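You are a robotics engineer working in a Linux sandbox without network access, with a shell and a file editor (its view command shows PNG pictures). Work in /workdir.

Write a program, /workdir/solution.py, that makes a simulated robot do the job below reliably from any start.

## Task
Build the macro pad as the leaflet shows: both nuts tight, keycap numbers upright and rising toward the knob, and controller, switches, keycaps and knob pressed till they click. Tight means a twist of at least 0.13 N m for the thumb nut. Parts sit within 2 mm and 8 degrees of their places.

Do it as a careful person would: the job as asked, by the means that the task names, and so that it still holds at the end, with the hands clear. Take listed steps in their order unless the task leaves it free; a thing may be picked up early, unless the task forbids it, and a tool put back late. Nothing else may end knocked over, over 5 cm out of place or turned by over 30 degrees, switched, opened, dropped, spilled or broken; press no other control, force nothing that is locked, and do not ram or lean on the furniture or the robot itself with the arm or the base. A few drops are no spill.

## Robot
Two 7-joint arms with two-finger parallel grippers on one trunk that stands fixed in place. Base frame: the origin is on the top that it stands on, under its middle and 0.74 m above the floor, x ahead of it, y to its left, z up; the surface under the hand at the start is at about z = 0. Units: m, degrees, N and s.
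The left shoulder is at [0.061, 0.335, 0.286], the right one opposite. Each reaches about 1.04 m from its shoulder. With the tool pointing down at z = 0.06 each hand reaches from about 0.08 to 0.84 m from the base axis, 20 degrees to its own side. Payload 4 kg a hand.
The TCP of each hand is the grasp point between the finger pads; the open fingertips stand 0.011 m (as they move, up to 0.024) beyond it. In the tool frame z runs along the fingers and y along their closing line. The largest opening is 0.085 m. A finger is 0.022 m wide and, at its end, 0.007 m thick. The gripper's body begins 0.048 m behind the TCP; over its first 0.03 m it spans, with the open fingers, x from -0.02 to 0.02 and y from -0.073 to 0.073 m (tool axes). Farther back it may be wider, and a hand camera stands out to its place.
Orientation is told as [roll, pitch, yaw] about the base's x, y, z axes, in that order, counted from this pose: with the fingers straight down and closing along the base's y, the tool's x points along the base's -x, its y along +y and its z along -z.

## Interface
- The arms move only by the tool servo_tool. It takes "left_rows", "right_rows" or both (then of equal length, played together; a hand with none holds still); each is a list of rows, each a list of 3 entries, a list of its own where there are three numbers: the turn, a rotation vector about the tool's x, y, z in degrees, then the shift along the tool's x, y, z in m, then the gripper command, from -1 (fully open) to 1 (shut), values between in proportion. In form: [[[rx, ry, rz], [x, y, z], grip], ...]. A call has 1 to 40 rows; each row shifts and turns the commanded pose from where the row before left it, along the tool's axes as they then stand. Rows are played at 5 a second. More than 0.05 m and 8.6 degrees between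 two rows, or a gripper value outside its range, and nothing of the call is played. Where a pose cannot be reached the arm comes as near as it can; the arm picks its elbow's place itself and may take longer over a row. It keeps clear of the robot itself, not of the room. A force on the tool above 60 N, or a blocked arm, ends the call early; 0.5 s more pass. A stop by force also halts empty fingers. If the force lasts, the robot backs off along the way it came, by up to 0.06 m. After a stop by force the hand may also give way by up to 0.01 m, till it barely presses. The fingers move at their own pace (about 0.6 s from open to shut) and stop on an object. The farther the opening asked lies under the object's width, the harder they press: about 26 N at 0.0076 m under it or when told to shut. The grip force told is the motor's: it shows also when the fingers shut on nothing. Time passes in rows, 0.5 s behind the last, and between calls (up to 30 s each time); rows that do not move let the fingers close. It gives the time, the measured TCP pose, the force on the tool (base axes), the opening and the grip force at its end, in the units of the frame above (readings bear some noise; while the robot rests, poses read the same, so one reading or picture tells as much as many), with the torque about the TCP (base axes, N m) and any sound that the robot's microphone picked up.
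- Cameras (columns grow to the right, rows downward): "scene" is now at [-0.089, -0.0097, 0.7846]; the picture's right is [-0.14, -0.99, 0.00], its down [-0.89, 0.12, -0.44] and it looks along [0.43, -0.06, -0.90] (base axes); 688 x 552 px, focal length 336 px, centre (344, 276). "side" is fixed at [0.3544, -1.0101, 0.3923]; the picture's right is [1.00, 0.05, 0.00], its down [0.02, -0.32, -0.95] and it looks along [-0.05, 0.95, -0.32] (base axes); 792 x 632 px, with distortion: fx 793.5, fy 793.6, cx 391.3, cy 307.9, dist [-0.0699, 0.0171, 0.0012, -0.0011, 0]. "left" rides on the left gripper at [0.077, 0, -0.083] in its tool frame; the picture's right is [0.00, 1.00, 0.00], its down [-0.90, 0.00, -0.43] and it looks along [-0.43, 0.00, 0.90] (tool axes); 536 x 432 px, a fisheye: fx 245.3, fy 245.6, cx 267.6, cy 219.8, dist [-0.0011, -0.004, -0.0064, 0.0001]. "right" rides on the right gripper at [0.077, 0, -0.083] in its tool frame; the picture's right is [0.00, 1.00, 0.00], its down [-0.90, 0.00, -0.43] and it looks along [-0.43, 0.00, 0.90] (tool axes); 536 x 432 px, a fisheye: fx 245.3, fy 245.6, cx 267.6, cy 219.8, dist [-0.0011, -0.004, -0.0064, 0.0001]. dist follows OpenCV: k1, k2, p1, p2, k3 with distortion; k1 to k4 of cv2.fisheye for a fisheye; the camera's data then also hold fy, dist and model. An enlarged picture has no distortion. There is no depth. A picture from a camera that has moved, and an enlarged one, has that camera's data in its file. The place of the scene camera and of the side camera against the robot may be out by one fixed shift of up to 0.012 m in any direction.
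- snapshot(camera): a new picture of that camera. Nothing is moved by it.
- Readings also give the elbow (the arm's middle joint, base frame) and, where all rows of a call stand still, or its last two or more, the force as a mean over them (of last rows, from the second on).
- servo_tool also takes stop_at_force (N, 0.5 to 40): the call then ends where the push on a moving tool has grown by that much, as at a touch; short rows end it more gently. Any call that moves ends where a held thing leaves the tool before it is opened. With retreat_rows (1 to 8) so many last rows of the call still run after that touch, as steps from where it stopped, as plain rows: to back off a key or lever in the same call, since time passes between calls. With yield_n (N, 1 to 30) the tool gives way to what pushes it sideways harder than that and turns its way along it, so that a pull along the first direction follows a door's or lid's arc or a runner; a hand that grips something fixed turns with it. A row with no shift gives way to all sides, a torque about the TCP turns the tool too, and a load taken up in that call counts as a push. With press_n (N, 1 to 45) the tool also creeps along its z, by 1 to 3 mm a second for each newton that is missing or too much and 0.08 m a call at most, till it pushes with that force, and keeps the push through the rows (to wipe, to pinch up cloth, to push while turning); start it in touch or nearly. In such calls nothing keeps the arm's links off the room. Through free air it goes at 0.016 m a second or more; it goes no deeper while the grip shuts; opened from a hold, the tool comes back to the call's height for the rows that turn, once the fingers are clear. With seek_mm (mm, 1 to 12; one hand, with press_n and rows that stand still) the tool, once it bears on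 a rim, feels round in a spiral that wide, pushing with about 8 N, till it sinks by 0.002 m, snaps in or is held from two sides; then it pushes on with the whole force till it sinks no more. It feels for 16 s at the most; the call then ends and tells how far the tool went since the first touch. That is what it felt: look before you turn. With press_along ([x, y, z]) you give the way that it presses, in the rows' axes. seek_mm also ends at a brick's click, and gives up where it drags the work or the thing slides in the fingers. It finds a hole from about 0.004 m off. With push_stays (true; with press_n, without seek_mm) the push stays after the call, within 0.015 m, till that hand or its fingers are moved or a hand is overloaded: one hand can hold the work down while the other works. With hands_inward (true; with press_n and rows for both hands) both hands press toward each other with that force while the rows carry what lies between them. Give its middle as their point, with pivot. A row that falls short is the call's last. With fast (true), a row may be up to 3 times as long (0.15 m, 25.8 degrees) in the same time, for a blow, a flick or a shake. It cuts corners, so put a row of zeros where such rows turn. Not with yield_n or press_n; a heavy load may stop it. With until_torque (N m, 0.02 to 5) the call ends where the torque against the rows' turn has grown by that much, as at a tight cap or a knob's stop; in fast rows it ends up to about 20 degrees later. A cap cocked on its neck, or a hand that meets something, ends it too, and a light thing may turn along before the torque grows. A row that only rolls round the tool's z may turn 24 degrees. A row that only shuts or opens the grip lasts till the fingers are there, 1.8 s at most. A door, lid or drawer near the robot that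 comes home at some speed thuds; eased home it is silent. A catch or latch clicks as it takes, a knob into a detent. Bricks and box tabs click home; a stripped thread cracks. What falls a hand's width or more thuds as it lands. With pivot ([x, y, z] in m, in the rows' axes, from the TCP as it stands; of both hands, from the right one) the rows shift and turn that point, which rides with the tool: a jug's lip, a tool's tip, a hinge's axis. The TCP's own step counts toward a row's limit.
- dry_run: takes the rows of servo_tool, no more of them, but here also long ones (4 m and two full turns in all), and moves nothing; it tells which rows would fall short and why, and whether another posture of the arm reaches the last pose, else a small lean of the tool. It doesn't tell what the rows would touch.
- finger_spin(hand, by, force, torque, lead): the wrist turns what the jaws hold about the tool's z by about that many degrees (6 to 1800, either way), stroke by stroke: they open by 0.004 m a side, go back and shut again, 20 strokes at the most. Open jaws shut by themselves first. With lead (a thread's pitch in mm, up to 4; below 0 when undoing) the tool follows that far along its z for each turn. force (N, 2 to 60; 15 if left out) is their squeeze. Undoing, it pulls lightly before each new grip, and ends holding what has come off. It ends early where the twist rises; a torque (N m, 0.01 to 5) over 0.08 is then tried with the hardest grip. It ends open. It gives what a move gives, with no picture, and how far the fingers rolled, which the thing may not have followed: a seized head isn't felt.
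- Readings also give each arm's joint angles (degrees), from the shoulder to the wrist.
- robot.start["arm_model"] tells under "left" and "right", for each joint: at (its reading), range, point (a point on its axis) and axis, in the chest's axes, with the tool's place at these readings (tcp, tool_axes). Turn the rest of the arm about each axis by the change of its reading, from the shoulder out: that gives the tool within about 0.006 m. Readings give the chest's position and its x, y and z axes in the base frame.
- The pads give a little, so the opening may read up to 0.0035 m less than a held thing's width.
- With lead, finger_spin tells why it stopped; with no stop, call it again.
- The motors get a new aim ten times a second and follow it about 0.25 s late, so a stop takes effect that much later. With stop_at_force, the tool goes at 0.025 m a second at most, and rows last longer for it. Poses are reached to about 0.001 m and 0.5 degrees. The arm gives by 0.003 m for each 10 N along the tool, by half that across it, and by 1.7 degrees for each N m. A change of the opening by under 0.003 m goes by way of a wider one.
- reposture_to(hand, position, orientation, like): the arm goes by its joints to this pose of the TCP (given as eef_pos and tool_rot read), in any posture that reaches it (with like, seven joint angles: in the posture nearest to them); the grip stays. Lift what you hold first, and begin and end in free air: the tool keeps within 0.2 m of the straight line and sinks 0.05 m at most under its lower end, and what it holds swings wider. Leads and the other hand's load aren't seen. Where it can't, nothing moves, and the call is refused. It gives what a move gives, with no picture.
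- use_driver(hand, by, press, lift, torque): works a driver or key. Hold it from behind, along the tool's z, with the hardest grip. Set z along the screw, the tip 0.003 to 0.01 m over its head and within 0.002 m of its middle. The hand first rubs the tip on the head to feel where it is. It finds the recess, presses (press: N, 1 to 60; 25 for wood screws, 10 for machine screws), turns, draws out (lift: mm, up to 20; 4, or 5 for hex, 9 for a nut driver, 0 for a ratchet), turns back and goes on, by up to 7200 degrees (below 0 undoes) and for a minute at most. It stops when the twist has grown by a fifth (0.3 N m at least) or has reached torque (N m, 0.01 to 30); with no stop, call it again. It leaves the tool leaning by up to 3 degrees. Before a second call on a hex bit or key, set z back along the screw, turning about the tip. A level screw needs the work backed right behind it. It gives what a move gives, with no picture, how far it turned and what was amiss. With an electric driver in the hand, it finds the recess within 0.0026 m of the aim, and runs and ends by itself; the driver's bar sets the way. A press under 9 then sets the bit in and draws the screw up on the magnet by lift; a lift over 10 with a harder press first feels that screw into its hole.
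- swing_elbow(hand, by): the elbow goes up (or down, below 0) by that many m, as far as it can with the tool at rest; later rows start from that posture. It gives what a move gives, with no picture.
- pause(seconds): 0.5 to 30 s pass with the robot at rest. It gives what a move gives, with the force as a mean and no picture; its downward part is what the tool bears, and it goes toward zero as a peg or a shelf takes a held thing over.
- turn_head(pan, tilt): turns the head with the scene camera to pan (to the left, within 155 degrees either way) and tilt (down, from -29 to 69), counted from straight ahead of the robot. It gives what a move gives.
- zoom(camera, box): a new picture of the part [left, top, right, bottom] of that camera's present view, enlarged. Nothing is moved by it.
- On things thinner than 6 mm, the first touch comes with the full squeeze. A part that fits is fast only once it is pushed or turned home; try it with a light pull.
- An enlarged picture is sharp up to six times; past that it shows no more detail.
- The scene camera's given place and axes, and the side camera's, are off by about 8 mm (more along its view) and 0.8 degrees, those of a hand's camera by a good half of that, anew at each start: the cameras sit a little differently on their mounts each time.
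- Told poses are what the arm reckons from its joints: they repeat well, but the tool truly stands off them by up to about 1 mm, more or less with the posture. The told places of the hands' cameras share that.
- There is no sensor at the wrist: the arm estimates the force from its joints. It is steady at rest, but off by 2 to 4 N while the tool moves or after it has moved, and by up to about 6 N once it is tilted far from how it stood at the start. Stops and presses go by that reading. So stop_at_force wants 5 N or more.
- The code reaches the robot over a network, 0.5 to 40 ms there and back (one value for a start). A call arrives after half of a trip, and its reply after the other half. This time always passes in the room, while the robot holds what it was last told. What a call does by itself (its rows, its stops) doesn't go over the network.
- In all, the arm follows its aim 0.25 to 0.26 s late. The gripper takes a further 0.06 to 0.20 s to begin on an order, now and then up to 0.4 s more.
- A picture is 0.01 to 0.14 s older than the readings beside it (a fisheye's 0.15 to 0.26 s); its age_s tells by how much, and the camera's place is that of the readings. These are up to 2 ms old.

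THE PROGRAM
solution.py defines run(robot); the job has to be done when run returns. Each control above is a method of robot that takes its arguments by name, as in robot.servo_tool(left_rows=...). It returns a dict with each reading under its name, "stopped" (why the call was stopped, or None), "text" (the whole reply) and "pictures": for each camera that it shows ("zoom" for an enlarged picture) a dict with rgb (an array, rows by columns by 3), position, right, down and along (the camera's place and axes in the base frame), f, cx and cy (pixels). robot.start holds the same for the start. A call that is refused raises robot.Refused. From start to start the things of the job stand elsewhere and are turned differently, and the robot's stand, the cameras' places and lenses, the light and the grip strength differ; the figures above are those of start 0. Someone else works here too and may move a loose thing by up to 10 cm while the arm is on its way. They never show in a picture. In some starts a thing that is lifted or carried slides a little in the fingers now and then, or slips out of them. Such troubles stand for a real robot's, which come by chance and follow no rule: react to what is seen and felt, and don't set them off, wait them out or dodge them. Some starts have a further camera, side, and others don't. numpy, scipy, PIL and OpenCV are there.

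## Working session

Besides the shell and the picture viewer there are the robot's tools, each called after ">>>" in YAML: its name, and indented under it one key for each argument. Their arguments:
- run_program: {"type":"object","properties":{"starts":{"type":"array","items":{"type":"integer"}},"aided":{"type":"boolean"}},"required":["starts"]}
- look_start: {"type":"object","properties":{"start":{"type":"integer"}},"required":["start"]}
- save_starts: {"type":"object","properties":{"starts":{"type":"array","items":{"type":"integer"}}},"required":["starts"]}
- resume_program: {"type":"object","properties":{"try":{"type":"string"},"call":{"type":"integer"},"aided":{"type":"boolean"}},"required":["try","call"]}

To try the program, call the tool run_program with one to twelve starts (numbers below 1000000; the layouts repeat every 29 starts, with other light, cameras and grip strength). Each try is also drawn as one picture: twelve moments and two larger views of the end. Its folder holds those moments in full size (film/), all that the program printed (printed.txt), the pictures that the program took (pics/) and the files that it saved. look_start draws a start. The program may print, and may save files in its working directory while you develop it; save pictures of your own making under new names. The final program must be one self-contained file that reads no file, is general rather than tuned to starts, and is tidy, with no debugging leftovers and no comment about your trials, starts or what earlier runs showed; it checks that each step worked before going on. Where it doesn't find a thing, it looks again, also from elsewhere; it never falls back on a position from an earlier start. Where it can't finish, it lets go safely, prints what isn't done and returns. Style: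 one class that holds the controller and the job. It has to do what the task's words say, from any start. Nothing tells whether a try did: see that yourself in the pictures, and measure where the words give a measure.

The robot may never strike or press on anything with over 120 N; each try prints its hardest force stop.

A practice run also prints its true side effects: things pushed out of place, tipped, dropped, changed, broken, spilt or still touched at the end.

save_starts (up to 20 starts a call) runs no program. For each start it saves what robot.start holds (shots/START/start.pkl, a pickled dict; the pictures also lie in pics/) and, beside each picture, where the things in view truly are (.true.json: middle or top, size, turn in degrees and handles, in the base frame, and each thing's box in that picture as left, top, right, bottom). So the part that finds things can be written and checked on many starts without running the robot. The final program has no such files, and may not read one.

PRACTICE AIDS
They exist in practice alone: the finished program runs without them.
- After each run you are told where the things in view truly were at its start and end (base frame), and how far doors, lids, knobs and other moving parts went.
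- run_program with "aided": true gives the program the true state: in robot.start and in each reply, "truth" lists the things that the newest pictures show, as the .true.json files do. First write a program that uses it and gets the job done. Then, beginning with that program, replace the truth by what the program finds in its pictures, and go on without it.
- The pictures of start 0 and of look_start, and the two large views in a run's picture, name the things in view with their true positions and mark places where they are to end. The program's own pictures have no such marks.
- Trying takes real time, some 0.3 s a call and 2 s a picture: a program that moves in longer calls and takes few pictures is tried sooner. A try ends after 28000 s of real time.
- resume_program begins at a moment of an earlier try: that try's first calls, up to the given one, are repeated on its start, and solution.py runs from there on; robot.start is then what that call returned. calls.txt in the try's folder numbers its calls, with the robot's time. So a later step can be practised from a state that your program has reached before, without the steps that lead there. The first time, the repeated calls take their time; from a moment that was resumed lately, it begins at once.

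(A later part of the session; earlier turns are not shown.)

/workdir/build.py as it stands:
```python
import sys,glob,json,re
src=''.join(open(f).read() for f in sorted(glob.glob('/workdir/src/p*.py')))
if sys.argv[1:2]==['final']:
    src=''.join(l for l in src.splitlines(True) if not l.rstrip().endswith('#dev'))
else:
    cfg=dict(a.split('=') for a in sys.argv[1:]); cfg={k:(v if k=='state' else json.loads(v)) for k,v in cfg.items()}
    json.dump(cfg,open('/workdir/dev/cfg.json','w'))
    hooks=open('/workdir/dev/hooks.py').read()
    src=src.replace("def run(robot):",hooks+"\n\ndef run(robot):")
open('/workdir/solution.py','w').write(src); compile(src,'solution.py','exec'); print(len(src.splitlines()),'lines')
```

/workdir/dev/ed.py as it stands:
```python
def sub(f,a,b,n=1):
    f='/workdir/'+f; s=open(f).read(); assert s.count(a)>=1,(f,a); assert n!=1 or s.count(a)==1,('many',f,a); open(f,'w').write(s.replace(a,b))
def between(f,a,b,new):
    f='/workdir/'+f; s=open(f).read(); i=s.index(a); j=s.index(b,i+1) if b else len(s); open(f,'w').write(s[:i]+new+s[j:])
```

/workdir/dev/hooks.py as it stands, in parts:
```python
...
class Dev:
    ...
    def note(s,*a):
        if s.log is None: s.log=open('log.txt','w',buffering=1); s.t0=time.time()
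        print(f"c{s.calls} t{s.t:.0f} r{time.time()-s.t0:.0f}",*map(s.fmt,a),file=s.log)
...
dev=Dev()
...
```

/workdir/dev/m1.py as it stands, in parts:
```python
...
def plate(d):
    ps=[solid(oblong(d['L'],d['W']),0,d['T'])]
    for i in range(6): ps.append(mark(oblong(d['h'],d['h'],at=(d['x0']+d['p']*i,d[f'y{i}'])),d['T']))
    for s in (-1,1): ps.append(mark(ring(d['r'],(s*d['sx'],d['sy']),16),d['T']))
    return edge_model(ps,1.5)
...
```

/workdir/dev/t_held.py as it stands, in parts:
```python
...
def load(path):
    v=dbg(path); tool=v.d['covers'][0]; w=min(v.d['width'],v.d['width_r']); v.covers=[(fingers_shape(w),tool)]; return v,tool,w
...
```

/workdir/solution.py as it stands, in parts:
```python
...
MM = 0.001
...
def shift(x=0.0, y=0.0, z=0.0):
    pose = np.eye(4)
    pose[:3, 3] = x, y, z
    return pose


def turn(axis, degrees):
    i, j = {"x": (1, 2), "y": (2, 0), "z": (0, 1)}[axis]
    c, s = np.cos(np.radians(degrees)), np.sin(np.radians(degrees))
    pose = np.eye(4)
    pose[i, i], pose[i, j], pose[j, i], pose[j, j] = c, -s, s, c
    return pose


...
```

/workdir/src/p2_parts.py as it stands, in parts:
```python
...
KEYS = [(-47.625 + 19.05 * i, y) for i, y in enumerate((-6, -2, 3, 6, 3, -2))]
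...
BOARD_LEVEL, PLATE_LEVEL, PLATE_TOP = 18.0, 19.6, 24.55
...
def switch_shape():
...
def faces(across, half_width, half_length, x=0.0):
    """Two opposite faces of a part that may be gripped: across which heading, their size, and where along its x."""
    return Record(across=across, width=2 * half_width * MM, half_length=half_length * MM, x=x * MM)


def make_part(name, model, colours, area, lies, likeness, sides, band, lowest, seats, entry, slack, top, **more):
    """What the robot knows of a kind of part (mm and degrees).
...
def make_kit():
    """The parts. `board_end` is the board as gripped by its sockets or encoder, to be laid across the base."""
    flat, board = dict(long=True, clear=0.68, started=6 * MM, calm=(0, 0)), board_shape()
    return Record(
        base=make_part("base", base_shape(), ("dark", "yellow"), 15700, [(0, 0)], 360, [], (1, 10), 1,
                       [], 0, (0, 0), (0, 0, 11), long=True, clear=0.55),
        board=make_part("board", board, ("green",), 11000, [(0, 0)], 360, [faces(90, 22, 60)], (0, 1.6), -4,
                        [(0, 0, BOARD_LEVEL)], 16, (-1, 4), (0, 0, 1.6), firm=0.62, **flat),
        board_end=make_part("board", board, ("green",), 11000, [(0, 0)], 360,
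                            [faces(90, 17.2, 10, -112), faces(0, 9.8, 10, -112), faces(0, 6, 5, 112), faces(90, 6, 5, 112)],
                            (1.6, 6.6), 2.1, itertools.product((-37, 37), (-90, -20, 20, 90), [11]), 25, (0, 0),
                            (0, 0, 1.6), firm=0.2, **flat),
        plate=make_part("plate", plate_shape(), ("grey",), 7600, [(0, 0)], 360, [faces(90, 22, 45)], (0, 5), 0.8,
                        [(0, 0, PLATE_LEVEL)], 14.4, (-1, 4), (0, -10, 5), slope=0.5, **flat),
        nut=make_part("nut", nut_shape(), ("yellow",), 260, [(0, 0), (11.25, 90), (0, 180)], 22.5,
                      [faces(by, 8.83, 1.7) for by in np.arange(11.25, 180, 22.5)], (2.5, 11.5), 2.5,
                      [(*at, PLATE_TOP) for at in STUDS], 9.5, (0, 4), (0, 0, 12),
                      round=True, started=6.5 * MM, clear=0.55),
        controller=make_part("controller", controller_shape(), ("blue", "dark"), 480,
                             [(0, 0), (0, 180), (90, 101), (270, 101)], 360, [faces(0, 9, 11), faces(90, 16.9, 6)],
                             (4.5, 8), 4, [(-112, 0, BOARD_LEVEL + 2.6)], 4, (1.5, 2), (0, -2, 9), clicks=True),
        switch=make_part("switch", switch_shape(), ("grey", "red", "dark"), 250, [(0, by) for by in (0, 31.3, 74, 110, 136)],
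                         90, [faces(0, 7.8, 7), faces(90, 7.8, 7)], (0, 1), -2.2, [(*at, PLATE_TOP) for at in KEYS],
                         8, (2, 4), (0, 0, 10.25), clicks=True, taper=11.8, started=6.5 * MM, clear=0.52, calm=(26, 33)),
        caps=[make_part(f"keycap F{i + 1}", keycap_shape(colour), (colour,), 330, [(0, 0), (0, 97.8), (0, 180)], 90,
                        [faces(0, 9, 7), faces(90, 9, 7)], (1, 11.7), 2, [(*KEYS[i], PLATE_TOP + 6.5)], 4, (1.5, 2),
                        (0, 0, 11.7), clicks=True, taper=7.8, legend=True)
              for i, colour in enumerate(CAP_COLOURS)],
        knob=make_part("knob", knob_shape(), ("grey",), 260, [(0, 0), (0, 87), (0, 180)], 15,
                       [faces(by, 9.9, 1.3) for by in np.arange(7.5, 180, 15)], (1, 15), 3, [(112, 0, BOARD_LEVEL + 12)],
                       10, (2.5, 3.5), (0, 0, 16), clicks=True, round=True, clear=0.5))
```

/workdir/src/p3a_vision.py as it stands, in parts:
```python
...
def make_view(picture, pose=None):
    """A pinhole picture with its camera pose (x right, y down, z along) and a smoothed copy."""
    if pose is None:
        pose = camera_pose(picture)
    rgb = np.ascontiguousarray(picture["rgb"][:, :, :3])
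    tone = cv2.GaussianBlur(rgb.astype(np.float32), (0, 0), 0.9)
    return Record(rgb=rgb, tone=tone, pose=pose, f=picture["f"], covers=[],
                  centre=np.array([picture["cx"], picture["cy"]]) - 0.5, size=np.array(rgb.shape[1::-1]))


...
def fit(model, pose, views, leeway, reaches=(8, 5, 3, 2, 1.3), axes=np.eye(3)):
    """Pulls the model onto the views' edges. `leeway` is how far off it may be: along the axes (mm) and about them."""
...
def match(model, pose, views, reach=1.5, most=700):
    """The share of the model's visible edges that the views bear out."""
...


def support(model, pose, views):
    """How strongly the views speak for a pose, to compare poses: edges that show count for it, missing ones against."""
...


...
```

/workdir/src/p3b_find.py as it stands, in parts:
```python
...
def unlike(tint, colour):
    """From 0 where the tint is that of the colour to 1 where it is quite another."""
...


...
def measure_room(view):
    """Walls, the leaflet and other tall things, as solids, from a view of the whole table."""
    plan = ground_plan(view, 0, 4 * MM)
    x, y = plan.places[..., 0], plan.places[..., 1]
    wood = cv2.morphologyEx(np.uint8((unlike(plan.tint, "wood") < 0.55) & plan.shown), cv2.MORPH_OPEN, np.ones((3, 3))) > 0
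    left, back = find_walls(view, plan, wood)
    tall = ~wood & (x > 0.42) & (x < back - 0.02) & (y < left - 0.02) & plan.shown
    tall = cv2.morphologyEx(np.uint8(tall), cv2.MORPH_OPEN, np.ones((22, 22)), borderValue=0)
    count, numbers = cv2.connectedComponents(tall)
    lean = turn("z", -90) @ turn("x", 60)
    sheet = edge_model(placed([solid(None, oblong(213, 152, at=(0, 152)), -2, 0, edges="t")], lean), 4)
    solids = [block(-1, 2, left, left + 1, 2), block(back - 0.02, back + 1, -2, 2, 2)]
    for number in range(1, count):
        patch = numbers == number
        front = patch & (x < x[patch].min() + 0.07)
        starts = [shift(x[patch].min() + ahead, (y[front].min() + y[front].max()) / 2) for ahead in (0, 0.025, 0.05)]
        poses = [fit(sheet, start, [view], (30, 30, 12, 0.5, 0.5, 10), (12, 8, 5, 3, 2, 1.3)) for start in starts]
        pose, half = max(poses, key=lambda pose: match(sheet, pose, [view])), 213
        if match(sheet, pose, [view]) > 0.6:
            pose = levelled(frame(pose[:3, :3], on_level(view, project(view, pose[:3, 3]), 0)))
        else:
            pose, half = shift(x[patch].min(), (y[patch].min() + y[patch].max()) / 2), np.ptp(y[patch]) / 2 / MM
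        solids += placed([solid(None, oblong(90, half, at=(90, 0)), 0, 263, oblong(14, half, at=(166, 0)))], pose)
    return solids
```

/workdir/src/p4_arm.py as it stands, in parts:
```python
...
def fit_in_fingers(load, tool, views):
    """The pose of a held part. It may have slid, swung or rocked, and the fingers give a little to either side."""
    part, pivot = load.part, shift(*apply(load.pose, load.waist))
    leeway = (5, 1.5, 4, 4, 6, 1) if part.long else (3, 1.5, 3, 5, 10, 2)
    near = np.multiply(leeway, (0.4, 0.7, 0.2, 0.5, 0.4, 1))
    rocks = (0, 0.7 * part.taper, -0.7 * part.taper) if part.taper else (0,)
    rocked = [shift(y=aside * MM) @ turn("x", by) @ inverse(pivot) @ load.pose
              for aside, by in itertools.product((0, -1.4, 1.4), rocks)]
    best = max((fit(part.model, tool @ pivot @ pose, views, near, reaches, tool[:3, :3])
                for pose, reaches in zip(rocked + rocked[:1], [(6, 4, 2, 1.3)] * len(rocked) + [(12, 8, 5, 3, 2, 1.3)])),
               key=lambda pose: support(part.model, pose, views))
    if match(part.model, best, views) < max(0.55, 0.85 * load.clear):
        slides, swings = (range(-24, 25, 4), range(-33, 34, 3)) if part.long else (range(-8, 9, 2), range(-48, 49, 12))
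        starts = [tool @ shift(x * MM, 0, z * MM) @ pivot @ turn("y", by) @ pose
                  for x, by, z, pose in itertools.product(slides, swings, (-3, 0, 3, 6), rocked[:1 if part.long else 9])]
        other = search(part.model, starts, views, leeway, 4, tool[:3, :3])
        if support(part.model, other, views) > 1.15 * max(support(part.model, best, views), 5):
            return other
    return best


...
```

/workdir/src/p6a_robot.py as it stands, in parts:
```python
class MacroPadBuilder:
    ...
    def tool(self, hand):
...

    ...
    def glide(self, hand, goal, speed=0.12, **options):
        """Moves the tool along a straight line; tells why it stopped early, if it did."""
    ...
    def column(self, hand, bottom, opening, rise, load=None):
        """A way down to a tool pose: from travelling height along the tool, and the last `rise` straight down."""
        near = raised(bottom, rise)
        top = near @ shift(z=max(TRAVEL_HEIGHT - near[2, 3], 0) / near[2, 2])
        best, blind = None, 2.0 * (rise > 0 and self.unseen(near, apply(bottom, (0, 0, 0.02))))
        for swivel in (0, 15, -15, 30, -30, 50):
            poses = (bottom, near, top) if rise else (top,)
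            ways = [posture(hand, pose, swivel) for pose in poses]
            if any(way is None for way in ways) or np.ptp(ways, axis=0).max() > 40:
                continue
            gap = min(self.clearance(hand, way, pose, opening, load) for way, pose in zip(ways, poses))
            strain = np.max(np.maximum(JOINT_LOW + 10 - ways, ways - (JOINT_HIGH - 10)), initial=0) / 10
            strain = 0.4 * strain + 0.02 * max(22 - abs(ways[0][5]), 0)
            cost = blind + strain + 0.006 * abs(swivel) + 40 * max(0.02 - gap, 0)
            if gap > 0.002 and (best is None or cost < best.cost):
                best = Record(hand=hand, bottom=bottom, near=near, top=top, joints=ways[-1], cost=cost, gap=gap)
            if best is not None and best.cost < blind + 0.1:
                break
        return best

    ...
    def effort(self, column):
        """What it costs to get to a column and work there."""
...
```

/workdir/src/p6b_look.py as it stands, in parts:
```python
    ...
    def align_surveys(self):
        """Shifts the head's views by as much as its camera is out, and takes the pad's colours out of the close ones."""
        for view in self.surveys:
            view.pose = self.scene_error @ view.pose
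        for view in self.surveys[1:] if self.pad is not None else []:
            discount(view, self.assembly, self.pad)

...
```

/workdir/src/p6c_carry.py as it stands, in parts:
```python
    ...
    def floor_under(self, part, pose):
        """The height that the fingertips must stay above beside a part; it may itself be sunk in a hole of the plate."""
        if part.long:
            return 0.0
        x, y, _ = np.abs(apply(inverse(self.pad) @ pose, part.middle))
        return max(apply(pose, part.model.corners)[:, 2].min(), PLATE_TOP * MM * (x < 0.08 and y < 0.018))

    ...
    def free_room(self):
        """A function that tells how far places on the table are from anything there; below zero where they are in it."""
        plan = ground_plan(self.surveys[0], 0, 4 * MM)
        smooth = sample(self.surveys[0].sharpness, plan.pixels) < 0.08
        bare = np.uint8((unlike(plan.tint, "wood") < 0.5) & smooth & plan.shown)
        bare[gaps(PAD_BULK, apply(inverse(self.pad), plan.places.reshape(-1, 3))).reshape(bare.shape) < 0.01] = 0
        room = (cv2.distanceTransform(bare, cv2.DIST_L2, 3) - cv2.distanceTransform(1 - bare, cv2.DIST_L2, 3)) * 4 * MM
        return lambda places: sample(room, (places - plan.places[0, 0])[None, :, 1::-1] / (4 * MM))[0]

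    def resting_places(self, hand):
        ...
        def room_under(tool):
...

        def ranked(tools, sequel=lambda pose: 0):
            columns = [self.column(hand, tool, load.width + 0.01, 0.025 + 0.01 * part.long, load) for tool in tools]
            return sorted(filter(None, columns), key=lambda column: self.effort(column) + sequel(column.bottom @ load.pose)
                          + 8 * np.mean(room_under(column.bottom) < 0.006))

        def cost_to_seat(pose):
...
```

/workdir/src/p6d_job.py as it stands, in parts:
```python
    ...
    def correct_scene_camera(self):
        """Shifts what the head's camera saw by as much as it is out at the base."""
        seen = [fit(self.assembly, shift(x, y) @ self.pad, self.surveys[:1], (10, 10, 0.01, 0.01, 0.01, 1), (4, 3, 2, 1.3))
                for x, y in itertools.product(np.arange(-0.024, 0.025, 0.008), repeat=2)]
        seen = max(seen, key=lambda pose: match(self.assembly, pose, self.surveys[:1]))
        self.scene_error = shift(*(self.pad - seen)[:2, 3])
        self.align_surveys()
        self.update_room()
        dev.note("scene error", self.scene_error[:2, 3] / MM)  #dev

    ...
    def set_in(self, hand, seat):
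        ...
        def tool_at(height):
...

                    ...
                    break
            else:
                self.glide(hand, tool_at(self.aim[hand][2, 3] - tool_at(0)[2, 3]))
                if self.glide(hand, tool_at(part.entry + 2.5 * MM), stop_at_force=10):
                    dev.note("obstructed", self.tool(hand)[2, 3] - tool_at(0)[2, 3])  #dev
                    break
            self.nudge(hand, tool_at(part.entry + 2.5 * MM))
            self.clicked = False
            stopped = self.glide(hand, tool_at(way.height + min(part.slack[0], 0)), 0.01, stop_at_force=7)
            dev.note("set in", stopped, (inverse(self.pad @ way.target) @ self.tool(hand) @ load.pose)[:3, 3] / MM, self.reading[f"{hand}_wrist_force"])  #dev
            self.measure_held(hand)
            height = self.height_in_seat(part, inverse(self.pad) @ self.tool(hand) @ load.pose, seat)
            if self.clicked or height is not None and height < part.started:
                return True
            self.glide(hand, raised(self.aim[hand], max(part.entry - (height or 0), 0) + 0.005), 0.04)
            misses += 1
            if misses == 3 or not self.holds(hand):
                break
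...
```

```bash
cd /workdir; cat > /tmp/e.py <<'E'
exec(open('/workdir/dev/ed.py').read())
f='src/p2_parts.py'
sub(f,'''                            [faces(90, 17.2, 10, -112), faces(0, 9.8, 10, -112), faces(0, 6, 5, 112), faces(90, 6, 5, 112)],
                            (1.6, 6.6), 2.1, itertools.product((-37, 37), (-90, -20, 20, 90), [11]), 25, (0, 0),
                            (0, 0, 1.6), firm=0.2, **flat),
''','''                            [faces(90, 17.2, 10, -112), faces(0, 9.8, 10, -112), faces(0, 6, 5, 112),
                             faces(90, 6, 5, 112)], (1.6, 6.6), 2.1,
                            itertools.product((-37, 37), (-90, -20, 20, 90), [11]), 25, (0, 0), (0, 0, 1.6),
                            firm=0.2, **flat),
''')
between(f,'''        switch=make_part("switch"''','''        caps=[''','''        switch=make_part("switch", switch_shape(), ("grey", "red", "dark"), 250,
                         [(0, by) for by in (0, 31.3, 74, 110, 136)], 90, [faces(0, 7.8, 7), faces(90, 7.8, 7)],
                         (0, 1), -2.2, [(*at, PLATE_TOP) for at in KEYS], 8, (2, 4), (0, 0, 10.25),
                         clicks=True, taper=11.8, started=6.5 * MM, clear=0.52, calm=(26, 33)),
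''')
sub(f,'''(1, 15), 3, [(112, 0, BOARD_LEVEL + 12)],
                       10, (2.5, 3.5), (0, 0, 16), clicks=True, round=True, clear=0.5))''','''(1, 15), 3,
                       [(112, 0, BOARD_LEVEL + 12)], 10, (2.5, 3.5), (0, 0, 16), clicks=True, round=True, clear=0.5))''')
f='src/p3b_find.py'
sub(f,'''    wood = cv2.morphologyEx(np.uint8((unlike(plan.tint, "wood") < 0.55) & plan.shown), cv2.MORPH_OPEN, np.ones((3, 3))) > 0
''','''    wood = np.uint8((unlike(plan.tint, "wood") < 0.55) & plan.shown)
    wood = cv2.morphologyEx(wood, cv2.MORPH_OPEN, np.ones((3, 3))) > 0
''')
f='src/p4_arm.py'
sub(f,'''    best = max((fit(part.model, tool @ pivot @ pose, views, near, reaches, tool[:3, :3])
                for pose, reaches in zip(rocked + rocked[:1], [(6, 4, 2, 1.3)] * len(rocked) + [(12, 8, 5, 3, 2, 1.3)])),
               key=lambda pose: support(part.model, pose, views))
''','''    tries = [(pose, (6, 4, 2, 1.3)) for pose in rocked] + [(rocked[0], (12, 8, 5, 3, 2, 1.3))]
    best = max((fit(part.model, tool @ pivot @ pose, views, near, reaches, tool[:3, :3]) for pose, reaches in tries),
               key=lambda pose: support(part.model, pose, views))
''')
sub(f,'''        starts = [tool @ shift(x * MM, 0, z * MM) @ pivot @ turn("y", by) @ pose
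                  for x, by, z, pose in itertools.product(slides, swings, (-3, 0, 3, 6), rocked[:1 if part.long else 9])]
''','''        ways = itertools.product(slides, swings, (-3, 0, 3, 6), rocked[:1] if part.long else rocked)
        starts = [tool @ shift(x * MM, 0, z * MM) @ pivot @ turn("y", by) @ pose for x, by, z, pose in ways]
''')
sub('src/p6b_look.py','"""Shifts the head\'s views by as much as its camera is out, and takes the pad\'s colours out of the close ones."""','"""Shifts the head\'s views by as much as its camera is out; takes the pad\'s colours out of the close ones."""')
f='src/p6c_carry.py'
sub(f,'"""The height that the fingertips must stay above beside a part; it may itself be sunk in a hole of the plate."""','"""The height that the fingertips must stay above beside a part, which may be sunk in a hole of the plate."""')
sub(f,'"""A function that tells how far places on the table are from anything there; below zero where they are in it."""','"""A function that tells how far places on the table are from anything there; below zero within a thing."""')
sub(f,'''            return sorted(filter(None, columns), key=lambda column: self.effort(column) + sequel(column.bottom @ load.pose)
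                          + 8 * np.mean(room_under(column.bottom) < 0.006))
''','''            return sorted(filter(None, columns), key=lambda column: self.effort(column)
                          + sequel(column.bottom @ load.pose) + 8 * np.mean(room_under(column.bottom) < 0.006))
''')
f='src/p6d_job.py'
sub(f,'''        seen = [fit(self.assembly, shift(x, y) @ self.pad, self.surveys[:1], (10, 10, 0.01, 0.01, 0.01, 1), (4, 3, 2, 1.3))
                for x, y in itertools.product(np.arange(-0.024, 0.025, 0.008), repeat=2)]
        seen = max(seen, key=lambda pose: match(self.assembly, pose, self.surveys[:1]))
''','''        views, offsets = self.surveys[:1], itertools.product(np.arange(-0.024, 0.025, 0.008), repeat=2)
        poses = [fit(self.assembly, shift(x, y) @ self.pad, views, (10, 10, 0.01, 0.01, 0.01, 1), (4, 3, 2, 1.3))
                 for x, y in offsets]
        seen = max(poses, key=lambda pose: match(self.assembly, pose, views))
''')
sub(f,'''            stopped = self.glide(hand, tool_at(way.height + min(part.slack[0], 0)), 0.01, stop_at_force=7)
            dev.note("set in", stopped, ''','''            self.glide(hand, tool_at(way.height + min(part.slack[0], 0)), 0.01, stop_at_force=7)
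            dev.note("set in", self.reading["stopped"], ''')
f='src/p6a_robot.py'
sub(f,'''joints=ways[-1], cost=cost, gap=gap)
''','''joints=ways[-1], cost=cost)
                best.gap = gap  #dev
''')
f='src/p3a_vision.py'
sub(f,'''    rgb = np.ascontiguousarray(picture["rgb"][:, :, :3])
    tone = cv2.GaussianBlur(rgb.astype(np.float32), (0, 0), 0.9)
    return Record(rgb=rgb, tone=tone, pose=pose, f=picture["f"], covers=[],
                  centre=np.array([picture["cx"], picture["cy"]]) - 0.5, size=np.array(rgb.shape[1::-1]))
''','''    tone = cv2.GaussianBlur(np.ascontiguousarray(picture["rgb"][:, :, :3], np.float32), (0, 0), 0.9)
    return Record(tone=tone, pose=pose, f=picture["f"], covers=[], size=np.array(tone.shape[1::-1]),
                  rgb=np.ascontiguousarray(picture["rgb"][:, :, :3]),  #dev
                  centre=np.array([picture["cx"], picture["cy"]]) - 0.5)
''')
sub(f,'"""A pinhole picture with its camera pose (x right, y down, z along) and a smoothed copy."""','"""A pinhole picture, smoothed a little, with its camera\'s pose (x right, y down, z along)."""')
E
python3 /tmp/e.py; python3 build.py final; awk 'length>120' solution.py | wc -l; grep -n "\.rgb" solution.py; cp solution.py /tmp/final_a.py; python3 build.py; OMP_NUM_THREADS=1 python3 dev/t_room.py | sed 's/ base.*//' | diff - /tmp/room_new.txt && echo same; cat src/p1_shapes.py; sed -n 1,108p src/p2_parts.py
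```

```text
2003 lines
0
2119 lines
same

# ---------------------------------------------------------------- shapes

def oblong(half_x, half_y, cut=0.0, at=(0, 0)):
    """Counterclockwise outline of a rectangle, with its corners cut off if asked."""
    x, y = half_x, half_y
    half = [(x, -y + cut), (x, y - cut), (x - cut, y), (-x + cut, y)] if cut else [(x, -y), (x, y)]
    return np.vstack([half, np.negative(half)]) + at


def ring(radius, at=(0, 0), sides=24, start=0.0):
    angles = np.radians(start) + np.arange(sides) * 2 * np.pi / sides
    return radius * np.c_[np.cos(angles), np.sin(angles)] + at


def solid(colour, lower, z0, z1, upper=None, edges="bst"):
    """A convex body between two outlines. The edges that show: bottom, top, and sharp or round sides."""
    low = np.c_[lower, np.full(len(lower), z0)] * MM
    high = np.c_[lower if upper is None else upper, np.full(len(lower), z1)] * MM
    low_next, high_next = np.roll(low, -1, 0), np.roll(high, -1, 0)
    sides = unit(np.cross(low_next - low, high - low))
    tops = np.tile(UP, (len(low), 1))
    kinds = {"b": (low, low_next, sides, -tops, False), "t": (high, high_next, sides, tops, False),
             "s": (low, high, sides, np.roll(sides, 1, 0), False), "r": (low, high, sides, np.roll(sides, 1, 0), True)}
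    planes = np.vstack([np.c_[sides, -np.sum(sides * low, 1)], [0, 0, 1, -z1 * MM], [0, 0, -1, z0 * MM]])
    return Record(colour=colour, lines=[kinds[kind] for kind in edges], planes=planes, corners=np.vstack([low, high]))


def block(x0, x1, y0, y1, top, bottom=0.0):
    """An upright box, given in m."""
    return solid(None, np.array([(x1, y0), (x1, y1), (x0, y1), (x0, y0)]) / MM, bottom / MM, top / MM, edges="t")


def mark(colour, outline, z, facing=1):
    """An outline drawn on a flat face, or the rim of a hole in it."""
    points = np.c_[outline, np.full(len(outline), z)] * MM
    normals = np.tile(UP * facing, (len(points), 1))
    return Record(colour=colour, lines=[(points, np.roll(points, -1, 0), normals, normals, False)],
                  planes=None, corners=points)


def placed(pieces, pose):
    """The pieces, moved by the pose."""
    axes, result = pose[:3, :3].T, []
    for piece in pieces:
        lines = [(apply(pose, starts), apply(pose, ends), firsts @ axes, seconds @ axes, rounded)
                 for starts, ends, firsts, seconds, rounded in piece.lines]
        result.append(Record(colour=piece.colour, lines=lines, corners=apply(pose, piece.corners),
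                             planes=None if piece.planes is None else piece.planes @ inverse(pose)))
    return result


def edge_model(pieces, spacing):
    """Points along the pieces' edges, each with its direction and the normals of the faces beside it."""
    rows = []
    for piece in pieces:
        for starts, ends, firsts, seconds, rounded in piece.lines:
            counts = np.linalg.norm(ends - starts, axis=1) / (spacing * MM)
            counts = np.maximum(1, np.minimum(counts, 20 + counts / 4) + 0.37).astype(int)
            line = np.repeat(np.arange(len(counts)), counts)
            share = (np.arange(len(line)) - (np.cumsum(counts) - counts)[line] + 0.5) / counts[line]
            steps = (ends - starts)[line]
            rows.append(np.c_[starts[line] + share[:, None] * steps, unit(steps), firsts[line], seconds[line],
                              np.full(len(line), rounded)])
    rows = np.vstack(rows)
    bodies = [piece for piece in pieces if piece.planes is not None]
    return Record(pieces=pieces, points=rows[:, :3], along=rows[:, 3:6], first=rows[:, 6:9], second=rows[:, 9:12],
                  rounded=rows[:, 12] > 0, planes=np.vstack([body.planes for body in bodies]),
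                  starts=np.cumsum([0] + [len(body.planes) for body in bodies[:-1]]),
                  corners=np.vstack([body.corners for body in bodies]))


def hidden(model, points, eye):
    """Which points the model's bodies hide from the eye (all in the model's frame)."""
    outside = points @ model.planes[:, :3].T + model.planes[:, 3] + 0.04 * MM
    rate = (eye - points) @ model.planes[:, :3].T
    crossing = -outside / np.where(np.abs(rate) < 1e-12, 1e-12, rate)
    enter = np.maximum.reduceat(np.where(rate < 0, crossing, 0.0), model.starts, axis=1)
    leave = np.minimum.reduceat(np.where(rate >= 0, crossing, 1.0), model.starts, axis=1)
    return (enter < leave).any(1)


def gaps(model, points):
    """About how far each point lies outside the model's bodies."""
    outside = points @ model.planes[:, :3].T + model.planes[:, 3]
    return np.maximum.reduceat(outside, model.starts, axis=1).min(1)

# ---------------------------------------------------------------- the kit
# The pad's frame: x toward the knob, y away from the yellow stripe, z up from the table.

KEYS = [(-47.625 + 19.05 * i, y) for i, y in enumerate((-6, -2, 3, 6, 3, -2))]
STUDS = [(-76, 5), (76, 5)]
CAP_COLOURS = ("red", "orange", "yellow", "green", "blue", "purple")
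BOARD_LEVEL, PLATE_LEVEL, PLATE_TOP = 18.0, 19.6, 24.55
PITCH = 0.8 * MM


def base_shape():
    pieces = [solid("dark", oblong(131, 30, 0.8), 0, 10, edges="t"),
              mark("yellow", oblong(126.5, 2.2, at=(0, -26.5)), 11.2)]
    for x, y in ((-119, 16), (0, 17), (119, 16)):
        pieces += [solid("yellow", ring(3.55, (x, way * y), 6, 30), 11, 18) for way in (-1, 1)]
    for at in STUDS:
        pieces += [solid("yellow", ring(5.55, at, 6, 30), 11, 18), solid("grey", ring(2.5, at, 16), 18, 33, edges="r"),
                   solid("grey", ring(2.5, at, 16), 33, 34, ring(1.5, at, 16), edges="t")]
    return edge_model(pieces, 1.0)


def board_shape():
    pieces = [solid("green", oblong(126, 22), 0, 1.6)]
    pieces += [mark(None, ring(2.85, at, 16), 1.6) for at in STUDS + KEYS]
    pieces += [solid("dark", oblong(2.15, 17.2, at=(-112 + x, 0)), 1.6, 6.6) for x in (-7.62, 7.62)]
    pieces += [solid("grey", oblong(6, 6, at=(112, 0)), 1.6, 8.1), solid("grey", ring(3, (112, 0)), 8.1, 21, edges="r"),
               solid("grey", ring(3, (112, 0)), 21, 21.8, ring(2, (112, 0)), edges="t")]
    return edge_model(pieces, 1.0)


def plate_shape():
    pieces = [solid("grey", oblong(87, 22), 0, 5)]
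    pieces += [mark("wood", oblong(7.1, 7.1, at=at), 5) for at in KEYS]
    pieces += [mark("wood", ring(2.8, at, 16), 5) for at in STUDS]
    return edge_model(pieces, 1.0)


def nut_shape():
    return edge_model([solid("yellow", ring(6.2, sides=16), 0, 2.5, edges="br"),
                       solid("yellow", ring(9, sides=16), 2.5, 11.5, edges="brt"),
                       solid("yellow", ring(9, sides=16), 11.5, 12, ring(8.5, sides=16), edges="t"),
                       mark(None, ring(2.55, sides=16), 12), mark(None, ring(2.55, sides=16), 0, -1)], 0.7)


def controller_shape():
    pieces = [solid("blue", oblong(9, 16.45), 6.4, 8), solid("dark", oblong(3.5, 3.5, at=(0, -3)), 8, 9),
              solid("grey", oblong(4.4, 3.45, 0.7, at=(0, 13.9)), 8, 11, edges="bt")]
    for x in (-7.62, 7.62):
        pieces += [solid("dark", oblong(1.25, 15.25, at=(x, 0)), 4, 6.4, edges="b"),
                   solid(None, oblong(0.4, 14.4, at=(x, 0)), 0, 4, edges="")]
        pieces += [mark(None, oblong(0.42, 0.42, at=(x, 2.54 * (i - 5.5))), 8.9) for i in range(12)]
    return edge_model(pieces, 0.7)


def switch_shape():
    return edge_model([solid("dark", ring(2, sides=12), -7.7, -4.9, edges="br"),
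                       solid("dark", oblong(6.4, 6.4), -4.9, 0, oblong(6.95, 6.95), edges="bs"),
                       solid("grey", oblong(7.8, 7.8, 0.7), 0, 1, edges="bt"),
                       solid("grey", oblong(6.95, 6.95, 0.55), 1, 6.5, oblong(5.8, 5.8, 0.55), edges="bt"),
                       mark("red", oblong(3, 3), 6.6),
                       solid("red", oblong(2.04, 0.67), 6.6, 10.25, edges="st"),
                       solid("red", oblong(0.67, 2.04), 6.6, 10.25, edges="st")], 0.6)


def keycap_shape(colour):
    return edge_model([solid(colour, oblong(9.07, 9.07, 0.7), 0, 11.1, oblong(7.5, 7.5, 0.7), edges="br"),
                       solid(colour, oblong(7.5, 7.5, 0.7), 11.1, 11.7, oblong(7.04, 7.04, 0.5), edges="t")], 0.6)


def knob_shape():
    """Its side mirrors the table, all but a band down the middle."""
    return edge_model([solid("wood", ring(10), 0, 15, edges="brt"), solid("grey", ring(10), 15, 16, ring(9), edges="t"),
                       solid("grey", ring(5.5), 0, 15, edges=""), solid("grey", ring(10), 0, 1, edges=""),
                       mark(None, ring(3.2, sides=16), 0, -1)], 0.7)


def finger_reach(opening):
    """How far the fingertips stand beyond the TCP at this opening."""
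    return np.sqrt((59.4 * MM) ** 2 - (opening / 2 - 4.9 * MM) ** 2) - 35.1 * MM


def pads_shape(opening):
    """The two finger pads in the tool's frame."""
    arc = np.radians([0, 30, 60, 90])
    corner = np.c_[7.4 + 3.6 * np.cos(arc), 3.6 * np.sin(arc) - 3.6]
    outline = np.vstack([(11, -37.2), corner, corner[::-1] * (-1, 1), (-11, -37.2)])
    pad = [solid(None, outline, 0, 1.57, edges="bt"), solid(None, outline, 1.57, 6.6, edges="")]
    for way in (-1, 1):
        pad += placed([mark(None, oblong(3.3, 18, at=(-3.3 * way, -19.2)), 11)], turn("y", 90 * way))
    place = shift(y=-opening / 2, z=finger_reach(opening)) @ turn("x", 90)
    return edge_model(placed(pad, place) + placed(pad, turn("z", 180) @ place), 0.8)


def fingers_shape(opening):
    """The gripper as plain blocks in the tool's frame: the pads, their thicker backs and the body."""
    inner, tip = opening / 2, finger_reach(opening)
    finger = [block(-0.011, 0.011, inner, inner + 0.007, tip, tip - 0.038),
              block(-0.008, 0.008, inner, inner + 0.014, tip - 0.007, tip - 0.038),
              block(-0.016, 0.016, inner + 0.003, inner + 0.04, tip - 0.038, -0.08)]
    body = block(-0.02, 0.02, -0.073, 0.073, -0.048, -0.078)
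    return edge_model(finger + placed(finger, turn("z", 180)) + [body], 2.0)


@functools.cache
def fingertips(opening):
    """Points on the fingers' ends, in the tool's frame."""
    points = fingers_shape(opening).points
```

```bash
cd /workdir; python3 build.py; cat dev/cfg.json; echo; rm -rf runs/00* runs/01* runs/020* runs/021* runs/022* runs/023*
```

```text
2119 lines
{}
```

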